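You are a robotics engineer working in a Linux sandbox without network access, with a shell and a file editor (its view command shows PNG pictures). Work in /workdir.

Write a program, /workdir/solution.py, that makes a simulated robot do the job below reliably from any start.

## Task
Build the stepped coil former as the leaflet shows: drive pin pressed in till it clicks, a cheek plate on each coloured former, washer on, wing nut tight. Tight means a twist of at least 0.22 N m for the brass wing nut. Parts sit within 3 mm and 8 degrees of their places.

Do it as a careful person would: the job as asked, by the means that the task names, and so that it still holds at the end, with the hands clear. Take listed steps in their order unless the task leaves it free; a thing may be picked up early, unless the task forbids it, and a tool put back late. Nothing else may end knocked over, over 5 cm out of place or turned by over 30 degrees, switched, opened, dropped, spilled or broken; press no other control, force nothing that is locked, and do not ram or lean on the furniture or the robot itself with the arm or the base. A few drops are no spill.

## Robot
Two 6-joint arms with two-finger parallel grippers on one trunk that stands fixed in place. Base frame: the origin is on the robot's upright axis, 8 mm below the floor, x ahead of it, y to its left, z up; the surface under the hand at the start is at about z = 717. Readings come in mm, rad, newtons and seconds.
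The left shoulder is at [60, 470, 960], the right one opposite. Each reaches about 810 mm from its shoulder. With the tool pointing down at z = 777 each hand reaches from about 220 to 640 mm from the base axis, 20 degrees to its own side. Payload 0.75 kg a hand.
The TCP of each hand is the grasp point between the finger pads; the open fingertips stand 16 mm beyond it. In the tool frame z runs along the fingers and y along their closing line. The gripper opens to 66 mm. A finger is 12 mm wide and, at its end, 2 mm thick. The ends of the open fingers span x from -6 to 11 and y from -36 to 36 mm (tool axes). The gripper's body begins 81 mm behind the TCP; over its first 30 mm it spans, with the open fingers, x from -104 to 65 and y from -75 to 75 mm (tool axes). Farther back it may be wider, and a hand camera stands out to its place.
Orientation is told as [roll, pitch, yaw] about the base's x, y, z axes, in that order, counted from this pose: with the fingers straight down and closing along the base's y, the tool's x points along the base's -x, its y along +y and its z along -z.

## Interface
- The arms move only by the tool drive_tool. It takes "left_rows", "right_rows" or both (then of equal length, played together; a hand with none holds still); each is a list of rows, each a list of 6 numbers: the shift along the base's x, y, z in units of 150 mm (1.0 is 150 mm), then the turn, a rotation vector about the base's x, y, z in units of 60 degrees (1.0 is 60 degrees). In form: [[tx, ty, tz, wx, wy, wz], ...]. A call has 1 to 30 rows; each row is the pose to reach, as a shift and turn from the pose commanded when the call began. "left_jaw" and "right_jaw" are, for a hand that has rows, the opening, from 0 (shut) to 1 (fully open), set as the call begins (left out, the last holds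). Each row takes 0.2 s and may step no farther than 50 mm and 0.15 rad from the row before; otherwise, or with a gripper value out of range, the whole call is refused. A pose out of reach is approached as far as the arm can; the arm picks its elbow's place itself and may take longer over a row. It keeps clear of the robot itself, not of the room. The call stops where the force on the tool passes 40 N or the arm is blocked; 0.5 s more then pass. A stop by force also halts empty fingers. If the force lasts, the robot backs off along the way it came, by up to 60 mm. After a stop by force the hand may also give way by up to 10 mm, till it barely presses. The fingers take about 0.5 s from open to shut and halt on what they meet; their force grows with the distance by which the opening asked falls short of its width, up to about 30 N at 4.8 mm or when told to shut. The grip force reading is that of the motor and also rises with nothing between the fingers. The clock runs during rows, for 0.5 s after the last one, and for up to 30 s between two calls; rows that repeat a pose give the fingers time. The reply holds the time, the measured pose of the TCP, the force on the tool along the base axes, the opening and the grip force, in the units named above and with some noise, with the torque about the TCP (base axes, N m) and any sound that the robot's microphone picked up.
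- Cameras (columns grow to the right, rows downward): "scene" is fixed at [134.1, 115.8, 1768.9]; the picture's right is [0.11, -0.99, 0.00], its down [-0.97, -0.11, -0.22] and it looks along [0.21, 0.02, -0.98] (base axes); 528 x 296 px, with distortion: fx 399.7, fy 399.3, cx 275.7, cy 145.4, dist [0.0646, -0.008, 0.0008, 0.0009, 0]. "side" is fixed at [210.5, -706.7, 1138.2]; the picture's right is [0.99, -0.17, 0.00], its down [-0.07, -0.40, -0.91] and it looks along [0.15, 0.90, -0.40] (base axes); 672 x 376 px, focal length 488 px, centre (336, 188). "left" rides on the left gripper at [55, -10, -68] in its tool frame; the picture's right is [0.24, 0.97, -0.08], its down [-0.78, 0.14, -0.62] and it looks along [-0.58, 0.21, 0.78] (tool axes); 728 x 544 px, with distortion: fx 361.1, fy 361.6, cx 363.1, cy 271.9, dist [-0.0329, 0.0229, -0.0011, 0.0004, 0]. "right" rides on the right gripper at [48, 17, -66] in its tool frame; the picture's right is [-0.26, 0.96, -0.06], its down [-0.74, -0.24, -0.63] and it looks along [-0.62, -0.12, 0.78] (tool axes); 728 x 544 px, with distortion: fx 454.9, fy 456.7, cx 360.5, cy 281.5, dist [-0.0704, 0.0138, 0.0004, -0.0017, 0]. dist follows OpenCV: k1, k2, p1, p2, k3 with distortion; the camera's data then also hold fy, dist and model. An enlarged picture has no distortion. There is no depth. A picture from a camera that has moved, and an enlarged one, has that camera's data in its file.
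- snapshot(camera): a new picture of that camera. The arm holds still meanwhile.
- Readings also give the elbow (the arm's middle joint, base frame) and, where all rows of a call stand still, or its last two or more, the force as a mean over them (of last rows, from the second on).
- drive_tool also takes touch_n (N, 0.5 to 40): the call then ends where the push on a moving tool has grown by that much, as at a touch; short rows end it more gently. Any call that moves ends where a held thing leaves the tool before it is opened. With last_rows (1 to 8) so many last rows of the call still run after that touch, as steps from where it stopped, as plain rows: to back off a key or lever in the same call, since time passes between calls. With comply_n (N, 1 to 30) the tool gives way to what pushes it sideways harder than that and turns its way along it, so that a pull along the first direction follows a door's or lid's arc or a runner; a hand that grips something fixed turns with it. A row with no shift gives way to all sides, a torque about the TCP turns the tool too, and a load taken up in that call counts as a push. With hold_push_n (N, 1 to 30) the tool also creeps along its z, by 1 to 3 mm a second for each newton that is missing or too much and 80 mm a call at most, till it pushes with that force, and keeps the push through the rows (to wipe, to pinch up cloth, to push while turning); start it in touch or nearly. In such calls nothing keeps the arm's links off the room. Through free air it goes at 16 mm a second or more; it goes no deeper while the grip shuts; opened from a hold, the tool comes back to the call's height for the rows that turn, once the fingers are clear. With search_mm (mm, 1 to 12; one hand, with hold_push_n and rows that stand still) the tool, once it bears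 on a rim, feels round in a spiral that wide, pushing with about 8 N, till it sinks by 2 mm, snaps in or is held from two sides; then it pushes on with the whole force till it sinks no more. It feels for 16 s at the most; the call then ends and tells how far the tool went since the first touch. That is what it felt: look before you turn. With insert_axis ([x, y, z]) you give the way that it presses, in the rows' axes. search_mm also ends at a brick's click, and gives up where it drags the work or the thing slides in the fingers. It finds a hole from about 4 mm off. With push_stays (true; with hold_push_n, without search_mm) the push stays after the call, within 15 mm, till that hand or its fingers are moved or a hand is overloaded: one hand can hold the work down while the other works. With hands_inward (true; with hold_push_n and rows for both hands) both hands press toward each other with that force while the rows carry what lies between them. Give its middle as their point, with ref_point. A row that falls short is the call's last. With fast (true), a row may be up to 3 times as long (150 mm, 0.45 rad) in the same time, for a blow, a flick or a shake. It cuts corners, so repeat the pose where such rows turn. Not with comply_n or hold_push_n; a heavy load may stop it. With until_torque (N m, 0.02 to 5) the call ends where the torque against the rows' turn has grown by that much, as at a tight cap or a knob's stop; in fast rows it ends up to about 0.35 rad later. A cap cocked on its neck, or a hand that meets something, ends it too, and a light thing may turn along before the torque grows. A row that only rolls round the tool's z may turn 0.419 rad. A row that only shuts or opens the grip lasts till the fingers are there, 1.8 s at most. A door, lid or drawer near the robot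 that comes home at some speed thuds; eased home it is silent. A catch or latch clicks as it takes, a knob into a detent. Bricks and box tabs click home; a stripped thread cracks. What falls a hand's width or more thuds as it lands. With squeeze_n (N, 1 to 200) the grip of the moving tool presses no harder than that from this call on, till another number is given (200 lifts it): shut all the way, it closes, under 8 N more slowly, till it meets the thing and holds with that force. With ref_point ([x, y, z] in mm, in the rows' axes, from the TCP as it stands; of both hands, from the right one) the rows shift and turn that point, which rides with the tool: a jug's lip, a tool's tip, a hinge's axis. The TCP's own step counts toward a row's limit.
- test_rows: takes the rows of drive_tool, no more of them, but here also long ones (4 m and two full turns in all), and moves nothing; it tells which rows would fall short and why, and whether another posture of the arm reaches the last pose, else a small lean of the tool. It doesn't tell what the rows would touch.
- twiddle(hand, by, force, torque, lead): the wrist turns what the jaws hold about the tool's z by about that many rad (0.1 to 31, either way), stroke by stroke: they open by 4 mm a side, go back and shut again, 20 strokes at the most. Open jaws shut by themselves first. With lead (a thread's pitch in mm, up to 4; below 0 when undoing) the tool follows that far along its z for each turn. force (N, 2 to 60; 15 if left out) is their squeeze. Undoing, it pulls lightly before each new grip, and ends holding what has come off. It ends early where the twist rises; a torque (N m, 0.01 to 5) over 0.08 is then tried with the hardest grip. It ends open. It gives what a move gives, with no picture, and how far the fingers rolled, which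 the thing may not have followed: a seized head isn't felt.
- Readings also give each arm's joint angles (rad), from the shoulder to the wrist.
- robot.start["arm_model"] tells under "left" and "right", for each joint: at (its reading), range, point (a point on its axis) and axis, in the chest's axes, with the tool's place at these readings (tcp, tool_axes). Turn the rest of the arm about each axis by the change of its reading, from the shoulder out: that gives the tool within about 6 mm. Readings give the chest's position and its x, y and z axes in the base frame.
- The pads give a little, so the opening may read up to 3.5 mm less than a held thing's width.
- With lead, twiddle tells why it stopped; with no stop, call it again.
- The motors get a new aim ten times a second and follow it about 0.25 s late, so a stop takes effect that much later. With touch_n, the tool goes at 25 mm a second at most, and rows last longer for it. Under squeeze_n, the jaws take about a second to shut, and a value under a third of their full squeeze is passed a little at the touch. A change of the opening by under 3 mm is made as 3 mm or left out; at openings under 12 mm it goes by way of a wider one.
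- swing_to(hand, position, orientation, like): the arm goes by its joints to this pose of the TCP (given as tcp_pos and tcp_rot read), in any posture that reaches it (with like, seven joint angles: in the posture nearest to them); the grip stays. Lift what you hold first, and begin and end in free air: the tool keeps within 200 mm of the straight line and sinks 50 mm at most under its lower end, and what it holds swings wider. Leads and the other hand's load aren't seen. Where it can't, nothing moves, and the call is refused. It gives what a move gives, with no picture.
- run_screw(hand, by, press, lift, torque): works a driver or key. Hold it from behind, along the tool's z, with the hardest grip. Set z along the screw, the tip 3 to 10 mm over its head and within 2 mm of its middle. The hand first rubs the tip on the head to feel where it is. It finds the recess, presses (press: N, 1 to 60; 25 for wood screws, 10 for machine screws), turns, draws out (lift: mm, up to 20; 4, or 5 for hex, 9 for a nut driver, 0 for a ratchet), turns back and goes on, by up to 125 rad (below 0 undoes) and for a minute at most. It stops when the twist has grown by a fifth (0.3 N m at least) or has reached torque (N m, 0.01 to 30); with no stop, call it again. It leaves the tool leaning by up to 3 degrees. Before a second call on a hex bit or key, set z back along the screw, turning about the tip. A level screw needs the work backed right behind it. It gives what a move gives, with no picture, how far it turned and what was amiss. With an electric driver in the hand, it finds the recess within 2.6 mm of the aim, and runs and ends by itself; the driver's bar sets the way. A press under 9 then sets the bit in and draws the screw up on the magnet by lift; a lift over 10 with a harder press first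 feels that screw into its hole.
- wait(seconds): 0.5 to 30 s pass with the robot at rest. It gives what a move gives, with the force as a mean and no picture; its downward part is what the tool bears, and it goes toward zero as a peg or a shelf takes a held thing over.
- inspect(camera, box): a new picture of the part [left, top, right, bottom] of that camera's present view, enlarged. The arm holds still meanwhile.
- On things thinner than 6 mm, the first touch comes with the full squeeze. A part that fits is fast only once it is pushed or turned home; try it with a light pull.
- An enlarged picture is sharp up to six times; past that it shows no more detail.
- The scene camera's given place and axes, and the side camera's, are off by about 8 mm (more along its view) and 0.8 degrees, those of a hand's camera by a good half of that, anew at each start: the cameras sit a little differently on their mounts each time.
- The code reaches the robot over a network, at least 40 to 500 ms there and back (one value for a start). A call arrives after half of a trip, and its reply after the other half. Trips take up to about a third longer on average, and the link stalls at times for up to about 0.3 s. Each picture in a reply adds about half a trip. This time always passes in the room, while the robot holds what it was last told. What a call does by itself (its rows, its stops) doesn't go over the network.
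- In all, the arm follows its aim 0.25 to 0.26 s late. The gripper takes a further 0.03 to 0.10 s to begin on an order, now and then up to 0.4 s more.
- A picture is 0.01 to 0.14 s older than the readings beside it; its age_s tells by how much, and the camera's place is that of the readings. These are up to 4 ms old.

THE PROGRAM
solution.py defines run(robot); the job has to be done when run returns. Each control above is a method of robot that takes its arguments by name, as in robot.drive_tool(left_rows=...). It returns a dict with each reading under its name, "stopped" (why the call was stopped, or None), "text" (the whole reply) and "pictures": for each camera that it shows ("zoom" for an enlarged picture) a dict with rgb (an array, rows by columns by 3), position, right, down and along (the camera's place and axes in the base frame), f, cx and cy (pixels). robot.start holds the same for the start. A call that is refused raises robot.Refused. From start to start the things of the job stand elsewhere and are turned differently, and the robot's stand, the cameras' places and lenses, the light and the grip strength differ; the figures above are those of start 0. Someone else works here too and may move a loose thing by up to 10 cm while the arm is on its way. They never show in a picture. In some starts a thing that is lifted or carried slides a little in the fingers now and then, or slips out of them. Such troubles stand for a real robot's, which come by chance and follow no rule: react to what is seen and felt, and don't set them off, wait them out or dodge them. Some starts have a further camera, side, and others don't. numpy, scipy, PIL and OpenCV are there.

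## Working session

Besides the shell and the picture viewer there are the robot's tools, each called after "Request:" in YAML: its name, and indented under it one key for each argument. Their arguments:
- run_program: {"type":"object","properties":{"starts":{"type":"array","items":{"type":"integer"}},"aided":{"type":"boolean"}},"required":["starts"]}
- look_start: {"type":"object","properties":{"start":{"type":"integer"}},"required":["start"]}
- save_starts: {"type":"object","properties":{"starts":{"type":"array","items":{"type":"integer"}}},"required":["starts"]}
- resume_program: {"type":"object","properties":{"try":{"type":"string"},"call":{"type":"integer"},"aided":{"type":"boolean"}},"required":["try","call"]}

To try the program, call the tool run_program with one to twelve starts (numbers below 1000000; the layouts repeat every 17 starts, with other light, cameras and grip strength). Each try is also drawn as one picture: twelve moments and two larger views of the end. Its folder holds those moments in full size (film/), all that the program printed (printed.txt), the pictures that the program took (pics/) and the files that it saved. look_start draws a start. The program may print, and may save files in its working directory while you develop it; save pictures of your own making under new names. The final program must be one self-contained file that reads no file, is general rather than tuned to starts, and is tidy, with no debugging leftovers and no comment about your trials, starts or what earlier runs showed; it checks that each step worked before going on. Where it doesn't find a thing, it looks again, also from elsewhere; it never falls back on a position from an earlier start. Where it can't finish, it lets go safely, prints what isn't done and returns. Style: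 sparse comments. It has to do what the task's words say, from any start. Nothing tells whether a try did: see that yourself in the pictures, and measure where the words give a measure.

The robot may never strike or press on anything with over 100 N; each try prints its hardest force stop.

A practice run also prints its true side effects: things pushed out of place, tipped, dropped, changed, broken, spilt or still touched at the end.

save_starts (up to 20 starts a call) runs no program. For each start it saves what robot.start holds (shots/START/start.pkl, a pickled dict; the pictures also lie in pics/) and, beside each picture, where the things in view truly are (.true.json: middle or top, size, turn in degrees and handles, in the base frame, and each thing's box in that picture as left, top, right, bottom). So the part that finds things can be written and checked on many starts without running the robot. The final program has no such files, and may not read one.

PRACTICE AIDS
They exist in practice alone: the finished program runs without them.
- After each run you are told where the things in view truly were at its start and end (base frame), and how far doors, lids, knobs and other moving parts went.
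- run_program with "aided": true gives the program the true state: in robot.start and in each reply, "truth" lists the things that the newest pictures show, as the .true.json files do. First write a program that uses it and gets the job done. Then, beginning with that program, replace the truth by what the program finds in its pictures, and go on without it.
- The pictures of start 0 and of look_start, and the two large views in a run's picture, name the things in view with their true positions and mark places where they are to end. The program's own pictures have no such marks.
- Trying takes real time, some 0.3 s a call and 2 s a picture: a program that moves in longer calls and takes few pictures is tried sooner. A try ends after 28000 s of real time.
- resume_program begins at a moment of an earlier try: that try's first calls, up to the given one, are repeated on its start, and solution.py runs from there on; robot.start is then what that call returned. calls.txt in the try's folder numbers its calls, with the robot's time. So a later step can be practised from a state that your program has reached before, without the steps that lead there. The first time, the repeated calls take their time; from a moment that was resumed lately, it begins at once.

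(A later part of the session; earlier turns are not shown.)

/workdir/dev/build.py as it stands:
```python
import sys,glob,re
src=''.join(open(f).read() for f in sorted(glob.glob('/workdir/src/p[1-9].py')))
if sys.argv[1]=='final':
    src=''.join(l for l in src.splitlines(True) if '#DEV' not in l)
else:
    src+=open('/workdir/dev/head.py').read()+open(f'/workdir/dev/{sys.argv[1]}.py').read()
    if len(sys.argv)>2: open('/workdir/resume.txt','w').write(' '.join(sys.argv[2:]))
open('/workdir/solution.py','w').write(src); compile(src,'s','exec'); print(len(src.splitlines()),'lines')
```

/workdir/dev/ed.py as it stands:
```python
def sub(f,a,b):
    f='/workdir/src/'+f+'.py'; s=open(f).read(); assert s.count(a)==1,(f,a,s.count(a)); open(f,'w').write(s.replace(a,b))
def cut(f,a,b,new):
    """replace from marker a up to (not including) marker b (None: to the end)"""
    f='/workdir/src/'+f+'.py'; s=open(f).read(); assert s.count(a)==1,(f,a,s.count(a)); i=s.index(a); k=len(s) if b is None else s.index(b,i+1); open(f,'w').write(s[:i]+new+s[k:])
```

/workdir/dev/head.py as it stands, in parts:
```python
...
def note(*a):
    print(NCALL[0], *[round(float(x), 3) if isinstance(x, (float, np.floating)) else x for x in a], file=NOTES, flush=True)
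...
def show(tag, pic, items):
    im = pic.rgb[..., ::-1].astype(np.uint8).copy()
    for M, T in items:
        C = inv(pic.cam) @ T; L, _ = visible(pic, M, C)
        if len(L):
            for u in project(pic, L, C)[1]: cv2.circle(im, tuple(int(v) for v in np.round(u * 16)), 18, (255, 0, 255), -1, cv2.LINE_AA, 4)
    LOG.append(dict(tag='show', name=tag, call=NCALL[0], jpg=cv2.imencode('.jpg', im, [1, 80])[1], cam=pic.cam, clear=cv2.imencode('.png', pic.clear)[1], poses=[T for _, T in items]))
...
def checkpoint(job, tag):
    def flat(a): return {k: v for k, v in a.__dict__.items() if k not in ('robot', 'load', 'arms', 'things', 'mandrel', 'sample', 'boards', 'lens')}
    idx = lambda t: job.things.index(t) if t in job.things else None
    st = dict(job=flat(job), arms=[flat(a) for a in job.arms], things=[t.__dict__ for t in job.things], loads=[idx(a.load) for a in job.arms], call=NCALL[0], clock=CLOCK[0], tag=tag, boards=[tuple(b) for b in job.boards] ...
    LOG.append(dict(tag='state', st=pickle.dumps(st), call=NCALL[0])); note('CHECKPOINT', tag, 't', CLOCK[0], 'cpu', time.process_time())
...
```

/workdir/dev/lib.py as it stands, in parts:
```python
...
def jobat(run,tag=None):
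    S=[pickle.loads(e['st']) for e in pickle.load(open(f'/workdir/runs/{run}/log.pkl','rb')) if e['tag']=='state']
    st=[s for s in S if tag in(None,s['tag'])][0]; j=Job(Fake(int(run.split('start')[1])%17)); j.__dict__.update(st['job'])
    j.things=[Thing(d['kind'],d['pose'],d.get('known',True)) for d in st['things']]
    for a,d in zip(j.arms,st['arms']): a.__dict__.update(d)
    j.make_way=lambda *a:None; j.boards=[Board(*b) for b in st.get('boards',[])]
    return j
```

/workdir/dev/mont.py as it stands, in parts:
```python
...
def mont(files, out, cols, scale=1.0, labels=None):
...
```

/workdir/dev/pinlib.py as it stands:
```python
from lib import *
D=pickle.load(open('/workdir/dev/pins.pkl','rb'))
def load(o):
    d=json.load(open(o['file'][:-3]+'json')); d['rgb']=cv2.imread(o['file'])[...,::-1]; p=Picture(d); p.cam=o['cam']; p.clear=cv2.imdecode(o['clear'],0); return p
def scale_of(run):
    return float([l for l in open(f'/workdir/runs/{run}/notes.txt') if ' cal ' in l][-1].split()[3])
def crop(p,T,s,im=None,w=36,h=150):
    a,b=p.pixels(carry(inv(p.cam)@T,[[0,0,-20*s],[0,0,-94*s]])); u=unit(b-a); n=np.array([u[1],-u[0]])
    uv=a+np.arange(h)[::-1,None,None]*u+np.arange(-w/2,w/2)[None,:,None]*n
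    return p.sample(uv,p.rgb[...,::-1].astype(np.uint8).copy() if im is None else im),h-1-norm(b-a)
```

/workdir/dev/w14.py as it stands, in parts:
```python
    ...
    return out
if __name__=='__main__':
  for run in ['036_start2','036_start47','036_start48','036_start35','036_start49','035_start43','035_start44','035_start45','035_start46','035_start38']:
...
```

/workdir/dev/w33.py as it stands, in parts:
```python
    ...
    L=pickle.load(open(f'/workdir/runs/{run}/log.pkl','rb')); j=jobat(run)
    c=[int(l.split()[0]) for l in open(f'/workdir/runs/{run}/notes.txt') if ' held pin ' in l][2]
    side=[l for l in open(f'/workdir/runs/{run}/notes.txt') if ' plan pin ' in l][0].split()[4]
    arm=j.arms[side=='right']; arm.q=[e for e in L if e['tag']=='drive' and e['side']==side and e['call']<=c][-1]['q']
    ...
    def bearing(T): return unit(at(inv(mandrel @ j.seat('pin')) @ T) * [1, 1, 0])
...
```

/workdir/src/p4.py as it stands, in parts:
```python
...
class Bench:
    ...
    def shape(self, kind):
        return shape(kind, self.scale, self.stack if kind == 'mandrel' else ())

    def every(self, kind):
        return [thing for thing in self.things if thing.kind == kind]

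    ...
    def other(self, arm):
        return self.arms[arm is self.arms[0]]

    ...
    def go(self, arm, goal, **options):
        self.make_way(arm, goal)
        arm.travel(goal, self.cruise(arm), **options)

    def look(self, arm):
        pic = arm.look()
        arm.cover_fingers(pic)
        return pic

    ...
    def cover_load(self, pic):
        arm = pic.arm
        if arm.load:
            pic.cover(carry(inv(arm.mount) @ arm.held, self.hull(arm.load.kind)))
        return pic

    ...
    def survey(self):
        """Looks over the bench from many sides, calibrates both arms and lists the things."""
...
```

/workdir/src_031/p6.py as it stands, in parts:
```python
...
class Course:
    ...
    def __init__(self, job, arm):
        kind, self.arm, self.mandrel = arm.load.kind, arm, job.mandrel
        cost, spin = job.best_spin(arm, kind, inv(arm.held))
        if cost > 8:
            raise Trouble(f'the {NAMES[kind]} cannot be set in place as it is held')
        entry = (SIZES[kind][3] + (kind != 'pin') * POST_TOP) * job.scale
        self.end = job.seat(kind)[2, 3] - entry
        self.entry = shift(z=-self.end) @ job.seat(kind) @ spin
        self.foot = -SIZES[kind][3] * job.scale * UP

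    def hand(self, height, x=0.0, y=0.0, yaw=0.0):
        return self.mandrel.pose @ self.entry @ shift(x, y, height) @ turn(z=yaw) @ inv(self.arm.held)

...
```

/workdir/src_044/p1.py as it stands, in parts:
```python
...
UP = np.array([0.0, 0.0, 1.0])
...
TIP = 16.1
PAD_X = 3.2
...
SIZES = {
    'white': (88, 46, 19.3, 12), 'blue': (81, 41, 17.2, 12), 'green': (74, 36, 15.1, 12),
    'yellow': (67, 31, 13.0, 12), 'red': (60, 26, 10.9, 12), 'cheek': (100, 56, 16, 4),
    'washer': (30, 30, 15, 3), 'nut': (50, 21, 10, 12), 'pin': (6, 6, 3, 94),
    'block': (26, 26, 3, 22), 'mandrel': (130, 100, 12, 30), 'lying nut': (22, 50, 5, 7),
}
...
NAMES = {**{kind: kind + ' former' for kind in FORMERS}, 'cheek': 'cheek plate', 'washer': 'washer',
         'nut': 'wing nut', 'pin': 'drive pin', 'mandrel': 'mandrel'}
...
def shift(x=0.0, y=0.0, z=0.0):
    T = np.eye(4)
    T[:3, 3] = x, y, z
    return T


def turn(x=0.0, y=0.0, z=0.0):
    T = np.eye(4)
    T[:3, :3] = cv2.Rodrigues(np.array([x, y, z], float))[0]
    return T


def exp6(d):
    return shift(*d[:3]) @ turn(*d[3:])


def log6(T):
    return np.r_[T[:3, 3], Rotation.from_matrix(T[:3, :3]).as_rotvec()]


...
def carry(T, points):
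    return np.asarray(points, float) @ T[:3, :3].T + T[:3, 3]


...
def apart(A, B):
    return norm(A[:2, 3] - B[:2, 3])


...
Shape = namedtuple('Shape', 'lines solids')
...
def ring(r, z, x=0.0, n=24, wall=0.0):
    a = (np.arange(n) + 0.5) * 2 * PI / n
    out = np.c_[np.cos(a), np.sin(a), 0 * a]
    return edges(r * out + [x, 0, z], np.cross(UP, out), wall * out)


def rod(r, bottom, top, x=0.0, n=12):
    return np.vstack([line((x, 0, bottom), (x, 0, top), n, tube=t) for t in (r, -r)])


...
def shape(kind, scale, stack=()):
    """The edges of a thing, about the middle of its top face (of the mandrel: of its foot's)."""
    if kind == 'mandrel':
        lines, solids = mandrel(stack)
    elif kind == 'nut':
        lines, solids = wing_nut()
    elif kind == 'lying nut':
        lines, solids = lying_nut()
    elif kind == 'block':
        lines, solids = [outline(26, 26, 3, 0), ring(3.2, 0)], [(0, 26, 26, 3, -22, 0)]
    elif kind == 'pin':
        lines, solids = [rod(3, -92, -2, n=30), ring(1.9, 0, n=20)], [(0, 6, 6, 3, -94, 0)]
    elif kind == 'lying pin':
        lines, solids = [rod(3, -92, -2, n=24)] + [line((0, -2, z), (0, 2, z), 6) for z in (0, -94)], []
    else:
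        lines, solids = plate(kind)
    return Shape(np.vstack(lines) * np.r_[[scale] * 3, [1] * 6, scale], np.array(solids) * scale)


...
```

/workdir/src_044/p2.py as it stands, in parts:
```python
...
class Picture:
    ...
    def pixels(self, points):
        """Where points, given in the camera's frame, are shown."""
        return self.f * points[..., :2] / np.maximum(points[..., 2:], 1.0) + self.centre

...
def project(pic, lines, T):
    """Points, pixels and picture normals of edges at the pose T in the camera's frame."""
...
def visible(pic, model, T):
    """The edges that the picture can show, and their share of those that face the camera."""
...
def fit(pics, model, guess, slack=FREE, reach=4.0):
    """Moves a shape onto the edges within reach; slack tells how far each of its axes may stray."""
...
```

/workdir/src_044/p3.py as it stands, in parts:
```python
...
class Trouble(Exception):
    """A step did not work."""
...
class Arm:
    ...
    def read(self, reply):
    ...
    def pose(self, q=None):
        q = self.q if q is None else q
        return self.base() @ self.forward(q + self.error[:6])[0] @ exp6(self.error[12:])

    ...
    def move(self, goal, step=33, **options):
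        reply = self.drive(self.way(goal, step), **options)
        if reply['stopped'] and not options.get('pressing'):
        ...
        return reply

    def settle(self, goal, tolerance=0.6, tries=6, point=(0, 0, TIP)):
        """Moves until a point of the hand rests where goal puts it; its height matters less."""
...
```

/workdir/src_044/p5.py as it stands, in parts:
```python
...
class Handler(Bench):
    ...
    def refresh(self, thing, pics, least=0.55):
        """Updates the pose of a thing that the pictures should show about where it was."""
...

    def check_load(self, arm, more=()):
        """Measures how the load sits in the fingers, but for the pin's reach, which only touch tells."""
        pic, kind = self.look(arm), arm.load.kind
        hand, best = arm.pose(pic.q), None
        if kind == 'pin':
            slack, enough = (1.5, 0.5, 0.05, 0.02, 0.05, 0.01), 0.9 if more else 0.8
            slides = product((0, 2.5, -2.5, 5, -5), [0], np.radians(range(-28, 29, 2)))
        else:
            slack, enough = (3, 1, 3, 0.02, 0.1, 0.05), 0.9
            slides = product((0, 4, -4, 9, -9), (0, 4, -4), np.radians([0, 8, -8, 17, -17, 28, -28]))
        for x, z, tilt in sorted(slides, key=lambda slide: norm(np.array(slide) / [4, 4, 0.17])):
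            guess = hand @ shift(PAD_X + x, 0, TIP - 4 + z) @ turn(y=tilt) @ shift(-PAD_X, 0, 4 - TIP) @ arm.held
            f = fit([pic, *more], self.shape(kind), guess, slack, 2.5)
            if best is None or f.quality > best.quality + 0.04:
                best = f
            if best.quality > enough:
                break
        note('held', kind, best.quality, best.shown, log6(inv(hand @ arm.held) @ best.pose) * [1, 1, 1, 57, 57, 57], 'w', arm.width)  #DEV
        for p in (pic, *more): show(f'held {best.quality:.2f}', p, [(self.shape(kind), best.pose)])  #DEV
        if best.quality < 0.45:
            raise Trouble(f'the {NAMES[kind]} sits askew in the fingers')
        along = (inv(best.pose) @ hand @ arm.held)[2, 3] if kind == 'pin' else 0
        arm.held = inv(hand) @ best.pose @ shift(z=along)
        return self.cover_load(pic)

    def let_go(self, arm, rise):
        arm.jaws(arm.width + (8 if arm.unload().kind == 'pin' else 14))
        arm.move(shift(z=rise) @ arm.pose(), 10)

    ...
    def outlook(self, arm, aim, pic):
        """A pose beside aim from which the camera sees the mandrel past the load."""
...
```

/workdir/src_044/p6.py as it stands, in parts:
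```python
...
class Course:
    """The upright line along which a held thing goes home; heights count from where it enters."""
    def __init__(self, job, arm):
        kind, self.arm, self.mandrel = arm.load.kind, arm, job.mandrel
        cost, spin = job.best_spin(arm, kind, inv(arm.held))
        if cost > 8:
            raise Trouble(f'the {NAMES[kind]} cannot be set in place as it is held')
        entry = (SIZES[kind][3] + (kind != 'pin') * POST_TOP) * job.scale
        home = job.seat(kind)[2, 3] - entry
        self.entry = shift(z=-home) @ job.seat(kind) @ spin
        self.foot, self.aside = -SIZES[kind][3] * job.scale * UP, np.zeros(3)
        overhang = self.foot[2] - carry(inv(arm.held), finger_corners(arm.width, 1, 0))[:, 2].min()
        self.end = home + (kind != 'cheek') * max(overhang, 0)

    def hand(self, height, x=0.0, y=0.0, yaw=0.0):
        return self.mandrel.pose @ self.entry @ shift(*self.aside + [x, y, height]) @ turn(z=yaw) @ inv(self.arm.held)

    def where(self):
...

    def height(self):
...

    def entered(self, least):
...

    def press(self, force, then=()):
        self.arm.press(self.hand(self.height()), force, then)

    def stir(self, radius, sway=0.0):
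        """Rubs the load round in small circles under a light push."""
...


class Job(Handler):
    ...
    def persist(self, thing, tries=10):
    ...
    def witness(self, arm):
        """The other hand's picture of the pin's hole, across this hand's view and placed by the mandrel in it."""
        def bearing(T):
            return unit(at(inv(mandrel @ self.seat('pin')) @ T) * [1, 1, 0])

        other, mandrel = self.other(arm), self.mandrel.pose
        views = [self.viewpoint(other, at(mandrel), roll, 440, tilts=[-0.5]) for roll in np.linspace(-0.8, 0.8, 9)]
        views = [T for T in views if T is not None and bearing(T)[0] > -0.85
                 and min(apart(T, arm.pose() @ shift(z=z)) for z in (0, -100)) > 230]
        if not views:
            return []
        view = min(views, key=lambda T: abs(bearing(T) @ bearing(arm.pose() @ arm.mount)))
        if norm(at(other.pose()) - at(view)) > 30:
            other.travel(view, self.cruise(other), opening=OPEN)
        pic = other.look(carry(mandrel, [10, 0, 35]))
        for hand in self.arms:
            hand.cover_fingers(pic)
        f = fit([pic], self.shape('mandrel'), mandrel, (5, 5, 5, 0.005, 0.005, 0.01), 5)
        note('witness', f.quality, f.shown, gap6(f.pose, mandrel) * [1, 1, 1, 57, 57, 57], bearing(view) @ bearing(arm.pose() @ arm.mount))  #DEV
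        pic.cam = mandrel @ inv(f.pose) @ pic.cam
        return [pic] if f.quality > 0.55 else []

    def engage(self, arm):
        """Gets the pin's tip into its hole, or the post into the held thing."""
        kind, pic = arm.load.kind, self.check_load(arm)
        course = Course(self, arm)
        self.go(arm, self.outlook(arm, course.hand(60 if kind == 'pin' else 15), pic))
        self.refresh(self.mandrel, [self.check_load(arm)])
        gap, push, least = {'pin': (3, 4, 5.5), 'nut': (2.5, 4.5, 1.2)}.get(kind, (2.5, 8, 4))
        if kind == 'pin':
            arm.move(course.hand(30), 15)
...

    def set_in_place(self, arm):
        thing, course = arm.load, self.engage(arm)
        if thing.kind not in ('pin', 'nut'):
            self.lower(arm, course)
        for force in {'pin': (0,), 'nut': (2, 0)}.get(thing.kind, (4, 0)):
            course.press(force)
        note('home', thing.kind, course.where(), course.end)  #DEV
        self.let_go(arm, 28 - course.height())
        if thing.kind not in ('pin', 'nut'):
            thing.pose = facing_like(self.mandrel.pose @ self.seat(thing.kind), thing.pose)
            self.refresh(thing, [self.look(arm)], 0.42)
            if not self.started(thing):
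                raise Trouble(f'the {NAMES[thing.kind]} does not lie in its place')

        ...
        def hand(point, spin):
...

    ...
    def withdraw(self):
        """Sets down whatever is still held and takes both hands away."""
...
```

```bash
cd /workdir/dev && cat > w34.py <<'E'
from pinlib import *
def model(s,n):
    lines=[rod(3,-92,-2,n=30),ring(1.9,0,n=20)]+([ring(3,-93,n=n,wall=94)] if n else [])
    return Shape(np.vstack(lines)*np.r_[[s]*3,[1]*6,s],np.array([(0,6,6,3,-94,0)])*s)
def est(p,hand,held,M,enough,margin=0.04):
    best=None
    for x,z,tilt in sorted(product((0,2.5,-2.5,5,-5),[0],np.radians(range(-28,29,2))),key=lambda s:norm(np.array(s)/[4,4,.17])):
        g=hand@shift(PAD_X+x,0,TIP-4+z)@turn(y=tilt)@shift(-PAD_X,0,4-TIP)@held
        f=fit([p],M,g,(1.5,.5,.05,.02,.05,.01),2.5)
        if best is None or f.quality>best.quality+margin: best=f
        if best.quality>enough: break
    return best
def cases(sel):
    for run in sorted({o['run'] for o in D if o['run'][:3] in sel}):
        own=[o for o in D if o['run']==run and o['own']]; s=scale_of(run); N=open(f'/workdir/runs/{run}/notes.txt').read().split('\n')
        side=[l for l in N if ' plan pin ' in l][0].split()[4]; mount=jobat(run).arms[side=='right'].mount
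        l=[l for l in N if ' held pin ' in l][0]; d=np.array(l[l.index('[')+1:l.index(']')].split(),float)/[1,1,1,57,57,57]
        held=mount@inv(own[0]['cam'])@own[0]['pose']@inv(exp6(d))
        yield run,own,s,mount,held
if __name__=='__main__':
  for run,own,s,mount,held in cases(sys.argv[1].split(',')):
    line_=run[4:]+' '
    for o in own[:2]:
        p=load(o); hand=p.cam@inv(mount)
        for n,enough in ((0,.8),(56,.85)):
            r=[]
            for t in (0,.17,-.17):
                h=shift(PAD_X,0,TIP-4)@turn(y=t)@shift(-PAD_X,0,4-TIP)@held
                f=est(p,hand,h,model(s,n),enough); e=carry(inv(hand@held)@f.pose,[0,0,-94*s])[0]; r.append(f'{e:.0f}')
            line_+=f" {'new' if n else 'old'} {f.quality:.2f} "+','.join(r)
        line_+=' |'
    print(line_,flush=True)
E
(timeout 560 python3 w34.py 044 > /tmp/a.txt 2>&1 &  timeout 560 python3 w34.py 038,036 > /tmp/b.txt 2>&1; wait); cat /tmp/a.txt /tmp/b.txt
```

```text
start26  old 0.80 12,10,16 new 0.79 1,1,1 | old 0.85 -0,-4,5 new 0.84 1,0,1 |
start27  old 0.72 9,9,9 new 0.71 -1,-1,-1 | old 0.95 -2,-3,0 new 0.97 -1,-3,-1 |
start28  old 0.98 -1,-3,1 new 0.96 -0,-3,-0 | old 0.81 3,-0,4 new 0.84 0,-0,0 |
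start29  old 0.95 -1,-4,6 new 0.96 -0,-0,-0 | old 1.00 -1,-3,0 new 0.96 -0,-0,-0 |
start30  old 0.75 15,12,14 new 0.71 8,12,12 | old 0.86 3,0,19 new 0.87 5,-4,7 |
start31  old 0.98 3,-1,5 new 0.98 3,-1,4 | old 0.87 2,2,22 new 0.96 2,2,3 |
start32  old 0.83 3,3,6 new 0.78 -11,-8,-8 | old 0.89 -0,-3,19 new 0.97 -0,-0,-0 |
start33  old 0.83 0,-2,2 new 1.00 1,1,1 | old 0.83 -0,-1,19 new 0.94 1,1,1 |
start34  old 0.92 -0,-4,5 new 0.84 -0,-0,-0 | old 0.95 -1,-3,2 new 0.88 -0,-0,6 |
start86  old 0.91 -0,-4,1 new 0.90 -0,-0,-0 | old 1.00 -1,-2,-1 new 1.00 -0,-0,-0 |
start2  old 0.91 3,2,4 new 0.85 0,0,0 | old 0.91 9,3,10 new 0.83 0,0,0 |
start35  old 0.88 -2,-3,3 new 0.91 -1,-1,-1 | old 0.92 -2,-3,-0 new 0.88 -1,-1,3 |
start47  old 0.85 11,4,16 new 0.85 11,4,11 | old 0.82 1,-3,11 new 0.92 1,-3,3 |
start48  old 0.92 2,-4,4 new 0.96 2,-0,4 | old 0.94 1,-1,3 new 0.96 1,-1,2 |
start49  old 0.87 5,-3,6 new 0.87 3,-2,7 | old 0.85 15,14,17 new 0.81 1,-2,1 |
start52  old 0.82 -3,-3,11 new 0.90 -1,-1,-1 | old 0.88 -1,-2,0 new 0.82 -1,-1,22 |
start20  old 0.86 -2,-4,6 new 0.99 0,0,0 | old 1.00 -2,-3,-1 new 0.97 0,0,0 |
start21  old 0.86 1,-3,3 new 0.88 -0,-0,-0 | old 1.00 -1,-3,10 new 0.99 -0,-0,-0 |
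start22  old 0.98 2,-3,3 new 0.95 0,0,0 | old 0.81 -0,-1,25 new 0.95 0,0,0 |
start23  old 0.88 1,0,5 new 0.85 2,2,2 | old 0.93 2,1,4 new 0.92 -0,-0,2 |
start24  old 0.83 -1,-1,14 new 0.99 2,2,2 | old 0.88 5,4,17 new 0.89 2,2,6 |
start25  old 0.78 14,1,18 new 0.87 2,2,2 | old 0.83 2,1,28 new 0.75 2,1,2 |
start36  old 0.82 1,1,2 new 0.84 -0,-0,-0 | old 0.87 -1,-5,19 new 0.86 -0,-0,2 |
start69  old 0.85 -1,-2,6 new 0.88 0,0,0 | old 0.87 -1,-2,0 new 0.86 0,-3,4 |
```

```bash
cd /workdir/dev && cat > w35.py <<'E'
from w34 import *
ims=[];lab=[]
for run,own,s,mount,held in cases(sys.argv[1].split(',')):
    N=open(f'/workdir/runs/{run}/notes.txt').read().split('\n')
    for w in [o for o in D if o['run']==run and not o['own']][:3]:
        o=[o for o in own if o['call']==w['call']][0]; ps=[load(o),load(w)]; M=model(s,56)
        f=max((fit(ps,M,o['pose']@shift(z=z),(1.5,.5,2,.02,.05,.01),2.5) for z in (0,3,-3)),key=lambda f:f.quality)
        tr=[l for l in N if ' TRY pin' in l and int(l.split()[0])>w['call']][:1]
        print(run[4:],w['call'],round(f.quality,2),carry(inv(o['pose'])@f.pose,[0,0,-94*s])+[0,0,94*s],tr[0].split('] [')[1] if tr else '')
        for p,r in zip(ps,(20,40)):
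            u=p.pixels(carry(inv(p.cam)@f.pose,[0,0,-94*s])); im=p.rgb[...,::-1].astype(np.uint8); k=60/r
            c=cv2.resize(cv2.getRectSubPix(im,(2*r,2*r),tuple(u)),(120,120),interpolation=cv2.INTER_CUBIC); C=inv(p.cam)@f.pose
            for v in project(p,visible(p,M,C)[0],C)[1][::2]: cv2.circle(c,tuple(int(x) for x in (v-u)*k+60),1,(255,0,255),-1)
            ims.append(c); lab.append(run[9:])
mont(ims,'/workdir/v/m1.png',12,1,lab)
E
timeout 560 python3 w35.py 044,038,036
```

```text
start2 101 0.69 [-0.02 -0.03 -2.57]  0.33  0.18 -0.12
start2 111 0.77 [ 0.15  0.2  -2.46] -0.18  0.04 -0.68
start2 120 0.91 [ 0.57  0.14 -0.23]  0.65 -0.74 -1.11
start35 115 0.85 [0.05 0.01 6.27]   0.65   0.87 -10.69
start47 98 0.93 [ 0.07 -0.    0.32]  0.15 -0.14 -9.58
start48 100 0.99 [-0.31  0.14 -0.43]  0.17 -0.85 -8.3 
start49 76 0.83 [-1.02 -0.19  3.61]  0.92 -1.07 -0.92
start49 87 0.86 [-0.02  0.    1.15]   1.35   0.13 -10.8 
start52 248 0.85 [-0.04  0.02 -0.73]  0.14  0.27 -8.03
start20 102 0.86 [ 0.15 -0.03  1.28]  -0.06   0.45 -10.08
start21 102 0.78 [0.17 0.08 1.67] -1.31 -0.37 -9.8 
start22 105 0.78 [ 0.4  -0.01  0.41]   1.47  -0.05 -10.39
start22 258 0.9 [ 0.19 -0.09  0.74] -1.74 -0.62 -9.86
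start24 109 0.7 [ 0.62  0.2  -1.06]  0.39 -0.07  1.91
start24 116 0.62 [-0.58 -0.06 -0.13]  0.25 -0.04 -9.19
start25 73 0.51 [ 0.1  -0.08  3.8 ]  1.45  0.32 -3.25
start25 82 0.81 [0.23 0.03 5.03]   1.79  -0.05 -11.91
start36 102 0.86 [-0.09 -0.01 -0.19]  0.71 -0.63 -7.93
start69 114 0.86 [0.07 0.02 1.78]   0.84   0.63 -10.19
start26 70 0.84 [ 0.21 -0.01  1.61]  0.14  0.14 -9.72
start27 76 0.94 [0.16 0.01 1.79] -0.8   0.61 -8.6 
start29 97 0.82 [ 0.08 -0.05  0.34] -0.43 -0.79 -8.86
start30 80 0.81 [1.3  0.01 0.85]  0.37 -0.57 -0.84
start30 91 0.71 [ 1.25 -0.12  0.83] -0.09 -0.31 -1.13
start30 99 0.77 [ 1.14  0.16 -3.92]  0.36 -0.59 -8.89
start31 100 0.94 [-0.22  0.02  0.19]  2.93 -0.11 -0.14
start31 107 0.97 [-0.27  0.    1.17]  0.49  0.66 -8.71
start32 73 0.93 [0.38 0.11 2.41]   1.4    0.24 -10.14
start34 96 0.92 [0.29 0.02 2.62] -0.36  0.04 -1.43
start34 107 0.89 [ 0.24 -0.    1.22]   2.22   0.2  -10.12
start86 88 0.89 [ 0.07 -0.07  2.87]   1.08  -0.14 -11.84
```

View /workdir/v/m1.png

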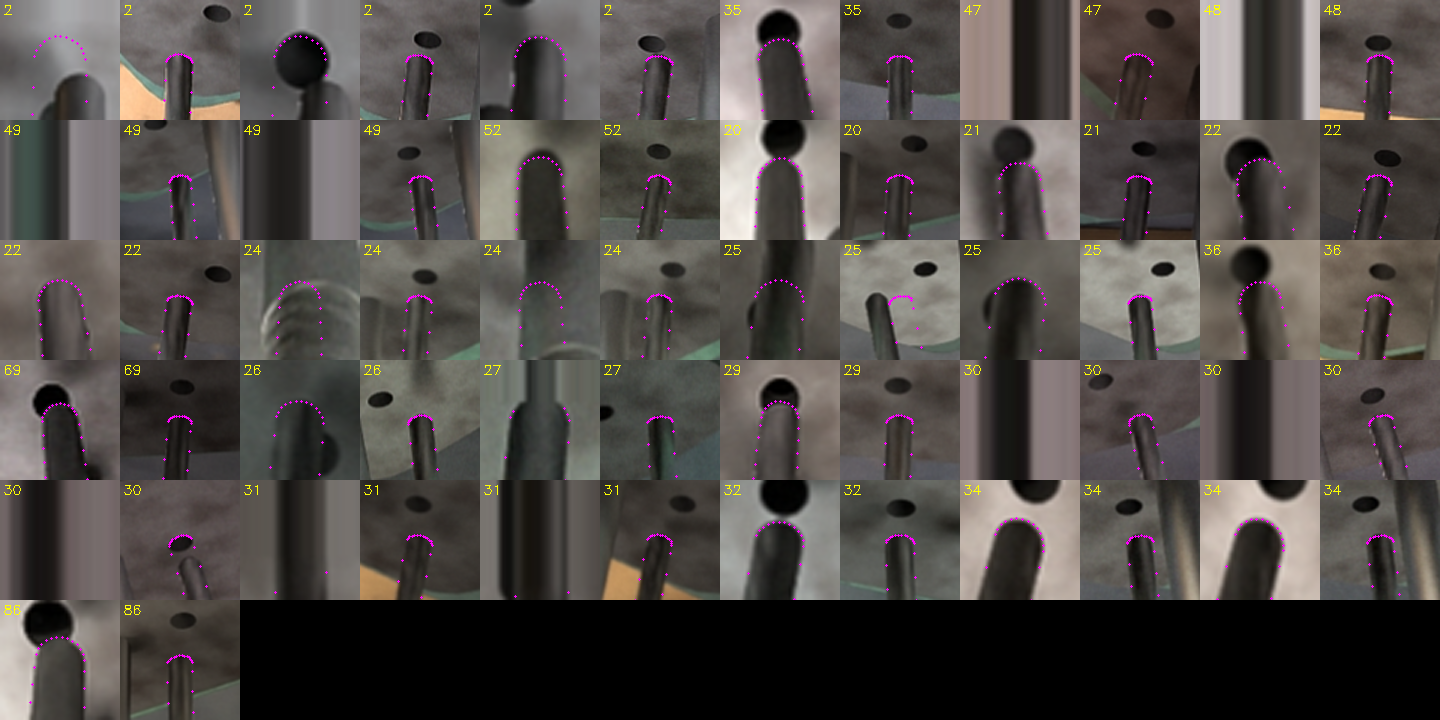

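```bash
cd /workdir/dev && python3 - <<'E'
from ed import *
sub('p1',"""    elif kind == 'pin':
        lines, solids = [rod(3, -92, -2, n=30), ring(1.9, 0, n=20)], [(0, 6, 6, 3, -94, 0)]
""","""    elif kind in ('pin', 'held pin'):
        tip = [ring(3, -93, n=56, wall=94)] if kind == 'held pin' else []
        lines, solids = [rod(3, -92, -2, n=30), ring(1.9, 0, n=20), *tip], [(0, 6, 6, 3, -94, 0)]
""")
cut('p5',"    def check_load(","    def let_go(",'''    def check_load(self, arm, more=(), sunk=0.0):
        """Measures how the load sits in the fingers, but for the pin's reach, which is left to touch."""
        pic, kind = self.look(arm), arm.load.kind
        hand, best = arm.pose(pic.q), None
        if kind == 'pin':
            model, slack = self.shape('held pin'), (1.5, 0.5, 2 if more else 0.05, 0.02, 0.05, 0.01)
            slides = product((0, 2.5, -2.5, 5, -5), (0, 4, -4) if more else [0], np.radians(range(-28, 29, 2)))
        else:
            model, slack = self.shape(kind), (3, 1, 3, 0.02, 0.1, 0.05)
            slides = product((0, 4, -4, 9, -9), (0, 4, -4), np.radians([0, 8, -8, 17, -17, 28, -28]))
        for x, z, tilt in sorted(slides, key=lambda slide: norm(np.array(slide) / [4, 4, 0.17])):
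            slid = shift(PAD_X + x, 0, TIP - 4 + z) @ turn(y=tilt) @ shift(-PAD_X, 0, 4 - TIP)
            f = fit([pic, *more], model, hand @ slid @ arm.held @ shift(z=sunk), slack, 2.5)
            if best is None or f.quality > best.quality + 0.04:
                best = f
            if best.quality > 0.9:
                break
        note('held', kind, best.quality, best.shown, log6(inv(hand @ arm.held) @ best.pose) * [1, 1, 1, 57, 57, 57], 'w', arm.width)  #DEV
        for p in (pic, *more): show(f'held {best.quality:.2f}', p, [(model, best.pose)])  #DEV
        if best.quality < 0.45:
            raise Trouble(f'the {NAMES[kind]} sits askew in the fingers')
        along = (inv(best.pose) @ hand @ arm.held)[2, 3] if kind == 'pin' else 0
        arm.held = inv(hand) @ best.pose @ shift(z=along)
        return self.cover_load(pic)

''')
sub('p6',"""for roll in np.linspace(-0.8, 0.8, 9)]
        views = [T for T in views if T is not None and bearing(T)[0] > -0.85
""","""for roll in np.linspace(-1.6, 1.6, 17)]
        views = [T for T in views if T is not None and bearing(T)[0] > -0.9
""")
sub('p6',"""        view = min(views, key=lambda T: abs(bearing(T) @ bearing(arm.pose() @ arm.mount)))
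""","""        own = bearing(arm.pose() @ arm.mount)
        view = min(views, key=lambda T: (bearing(T) @ own) ** 2 + apart(T, other.pose()) / 2000)
""")
cut('p6',"    def engage(","    def set_in_place(",'''    def approach(self, arm, height):
        """Brings the load over the mandrel and looks at both."""
        pic = self.check_load(arm)
        course = Course(self, arm)
        self.go(arm, self.outlook(arm, course.hand(height), pic))
        self.refresh(self.mandrel, [self.check_load(arm)])
        return course

    def start_pin(self, arm):
        """Gets the pin's tip into its hole; it is measured beside the hole, where it shows best."""
        course = self.approach(arm, 60)
        beside = -np.copysign(10, inv(course.entry)[1, 3])
        arm.move(course.hand(30, y=beside), 15)
        for attempt in range(9):
            arm.move(course.hand(18, y=beside), 8)
            self.check_load(arm, self.witness(arm))
            arm.move(course.hand(8), 5)
            course.offer(attempt, 3, 4)
            if not course.entered(5.5):
                course.stir(1.6)
            for force in (5, 7, 9):
                if force == 5 or course.height() < -1.5:
                    course.press(force)
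                    note('   push', force, course.where())  #DEV
            if course.entered(5.5):
                course.press(0)
                self.check_load(arm, self.witness(arm), sunk=-course.height())
            note('TRY pin', attempt, course.before, course.where(), arm.force)  #DEV
            if course.entered(5):
                return course
            arm.held = arm.held @ shift(z=-max(course.height() + 0.5, 0))
            arm.move(shift(z=8 - course.height()) @ arm.pose(), 5)
        raise Trouble('the drive pin does not go into its hole')

    def start_on_post(self, arm):
        kind, course = arm.load.kind, self.approach(arm, 15)
        push, least = (4.5, 1.2) if kind == 'nut' else (8, 4)
        for attempt in range(9):
            arm.move(course.hand(8), 5 if attempt else 15)
            self.check_load(arm)
            course.offer(attempt, 2.5, push)
            if kind == 'nut':
                self.check_load(arm)
            elif not course.entered(least):
                course.stir(1.6)
            note('TRY', kind, attempt, course.before, course.where(), arm.force)  #DEV
            if course.entered(least):
                return course
        raise Trouble(f'the {NAMES[kind]} does not go onto the post')

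''')
sub('p6',"""        thing, course = arm.load, self.engage(arm)
""","""        thing = arm.load
        course = self.start_pin(arm) if thing.kind == 'pin' else self.start_on_post(arm)
""")
sub('p6',"""        self.foot, self.aside = -SIZES[kind][3] * job.scale * UP, np.zeros(3)
""","""        self.foot = -SIZES[kind][3] * job.scale * UP
""")
sub('p6',"shift(*self.aside + [x, y, height])","shift(x, y, height)")
sub('p6',"""    def press(self, force, then=()):
""",'''    def offer(self, attempt, gap, push):
        """Lines the load up and sets it on; later attempts aim a little to each side in turn."""
        aside = (attempt > 2) * np.array([np.cos(2.5 * attempt), np.sin(2.5 * attempt)])
        self.arm.settle(self.hand(gap, *aside), 0.6, 5, carry(self.arm.held, self.foot))
        self.before = self.where()  #DEV
        self.arm.move(self.hand(-push, *aside), 2, pressing=True)
        note('   offered', self.where(), self.arm.force)  #DEV

    def press(self, force, then=()):
''')
E
cat e13.py; sed -n 1,200p dry.py | head -80
```

```text
def main(j):
    try:
        if not j.things: j.survey(); checkpoint(j, 'survey')
        pin = j.every('pin')[0]
        for t in (j.mandrel, pin):
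            if not t.known: j.find(t)
        j.draw_near(); a = at(pin.pose)
        for k in range(3):
            try: j.fetch(pin); break
            except Trouble as e: note('TROUBLE', e); j.recover(pin, False); j.find(pin)
        arm = j.holder(); u = (a[0] * 7.3) % 1; p = a + (0.3 + 0.5 * u) * (at(j.mandrel.pose) - a)
        T = arm.pose(); T[:3, 3] = p[0], p[1], j.cruise(arm)
        j.go(arm, arm.pulled_in(T)); arm.unload(); arm.jaws(20); j.robot.wait(seconds=3)
        j.recover(pin, False); checkpoint(j, 'dropped')
        r = j.robot.snapshot(camera='scene'); note('TRUTH', [t for t in (r.get('truth') or []) if 'pin' in t['name']])
        j.persist(pin, 4); note('DONE'); print('DONE')
    finally: j.withdraw()
import os,sys,json,glob,pickle
os.chdir('/tmp'); exec(compile(open('/workdir/solution.py').read(),'/workdir/solution.py','exec'))
KIND={'mandrel':'mandrel','brown':'cheek','wide':'washer','drive':'pin','brass':'nut',**{k:k for k in FORMERS}}
class Mock:
    Refused=KeyError
    def __init__(s,k):
        s.start=pickle.load(open(f'/workdir/shots/{k}/start.pkl','rb')); s.r=dict(s.start); s.A={n:Arm(s,n) for n in('left','right')}; s.C={n:a.command(a.q) for n,a in s.A.items()}; s.r['clock']=0; s.n=0
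    def test_rows(s,**k): return {'text':''}
    def wait(s,**k): return dict(s.r)
    def inspect(s,camera,box):
        a=s.A[camera]; C=a.forward(a.q)[0]@a.given_mount; return {'pictures':{'zoom':dict(s.start['pictures'][camera],position=at(C),right=C[:3,0],down=C[:3,1],along=C[:3,2])}}
    def drive_tool(s,**k):
        n='left' if 'left_rows' in k else 'right'; a=s.A[n]; rows=np.array(k[n+'_rows'])*ROW_UNITS; assert len(rows)<=30; P=C0=s.C[n]; m=3 if k.get('fast') else 1; json.dumps(k)
        for r in rows:
            T=turn(*r[3:])@C0; T[:3,3]=at(C0)+r[:3]; g=gap6(T,P); assert norm(g[:3])<50*m and norm(g[3:])<.15*m,g; P=T; a.q=a.solve(T,a.q)[0]
        q=a.q
        for _ in range(3): a.q=q-SAG*a.forward(a.q)[1][2]
        b=J.arms[n=='right']; fr=sys._getframe(3).f_locals
        if 'lead' in fr: a.q=fr['q']
        else: a.q=b.q
        s.C[n]=P; T=a.forward(a.q)[0]; ja=np.zeros(7); ja[JOINTS]=a.q; s.r['clock']+=0.2*len(rows)+.5
        s.r.update({n+'_tcp_pos':at(T),n+'_tcp_rot':Rotation.from_matrix((T@DOWNWARD)[:3,:3]).as_euler('xyz'),n+'_joint angles':ja,'stopped':None})
        names=[f.name for f in traceback.extract_stack()]
        if n+'_jaw' in k:
            w=k[n+'_jaw']*66
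            if w==0 and 'grasp' in names: w=sys._getframe(4).f_locals['plan'].width-1
            s.r[n+'_width']=w
        if 'press_pin' in names: s.n+=1; s.r['heard']='snap' if s.n>12 else None
        if 'turn_nut' in names:
            t=J.every('nut')[0]; g=(inv(J.mandrel.pose@J.seat('nut'))@t.pose)[2,3]; t.pose=shift(z=-.15*(g>0))@t.pose; s.r[n+'_ft_torque']=[0,0,0.1+(g<=0)]
        return dict(s.r)
fit=lambda pics,model,guess,slack=None,reach=0: Fit(guess,.95,1,np.eye(6))
Course.entered=lambda self,least: -self.height()>least
for k in map(int,sys.argv[1:]):
    th={(t['name'],tuple(t.get('centre',[0]))):t for f in glob.glob(f'/workdir/shots/{k}/pics/*.true.json') for t in json.load(open(f))['things']}.values()
    J=Job(Spy(Mock(k))); J.scale=sc=round([t['size'][0]/130 for t in th if t['name'].startswith('mandrel')][0],3)
    for t in th:
        a=KIND.get(t['name'].split()[0])
        if a: J.things.append(Thing(a,shift(*t['centre'][:2],t['foot_top_z'][0]+SIZES[a][3]*sc)@turn(z=np.radians(t['yaw']))))
    J.table=J.mandrel.pose[2,3]-30*sc
    for n in('former board','cheek board'):
        b=[t for t in th if t['name']==n]
        J.boards.append(Board(shift(*b[0]['centre'])@turn(z=np.radians(b[0]['yaw'])),*b[0]['size'][:2]) if b else Board(shift(*np.mean([at(t.pose) for t in J.things if t.kind in('cheek','washer')],0)),250,280))
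    Job.spot=lambda self,t,pics: Fit(t.pose,.9,1,None)
    NCALL[0]=0; main(J); print(k,NCALL,CLOCK)
```

```bash
cd /workdir/dev && grep -n "def start_pin\|def offer\|def engage\|sunk=0.0\|held pin'" ../src/*.py && python3 - <<'E'
from ed import *
sub('p6',"""        self.foot = -SIZES[kind][3] * job.scale * UP
""","""        self.foot, self.aside = -SIZES[kind][3] * job.scale * UP, np.zeros(3)
""")
sub('p6',"self.entry @ shift(x, y, height)","self.entry @ shift(*self.aside + [x, y, height])")
sub('p6',"""        aside = (attempt > 2) * np.array([np.cos(2.5 * attempt), np.sin(2.5 * attempt)])
        self.arm.settle(self.hand(gap, *aside),""","""        self.aside = (attempt > 2) * np.array([np.cos(2.5 * attempt), np.sin(2.5 * attempt), 0])
        self.arm.settle(self.hand(gap),""")
sub('p6',"self.hand(-push, *aside)","self.hand(-push)")
sub('p6',"""else self.start_on_post(arm)
""","""else self.start_on_post(arm)
        course.aside = np.zeros(3)
""")
sub('p5',"product((0, 2.5, -2.5, 5, -5), (0, 4, -4) if more","product((0, 4, -4), (0, 4, -4) if more")
E
cat > e15.py <<'E'
def main(j):
    try:
        if not j.things: j.survey(); checkpoint(j, 'survey')
        j.persist(j.every('pin')[0], 4); note('DONE'); print('DONE')
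    finally: j.withdraw()
E
cd /workdir && python3 dev/build.py full && timeout 560 python3 dev/dry.py 5 2>&1 | tail -3 && python3 dev/build.py e15
```

```text
../src/p1.py:205:    elif kind in ('pin', 'held pin'):
../src/p1.py:206:        tip = [ring(3, -93, n=56, wall=94)] if kind == 'held pin' else []
../src/p5.py:164:    def check_load(self, arm, more=(), sunk=0.0):
../src/p5.py:169:            model, slack = self.shape('held pin'), (1.5, 0.5, 2 if more else 0.05, 0.02, 0.05, 0.01)
../src/p6.py:37:    def offer(self, attempt, gap, push):
../src/p6.py:272:    def start_pin(self, arm):
1920 lines
DONE
5 [570] [1035.5999999999988]
1920 lines
```

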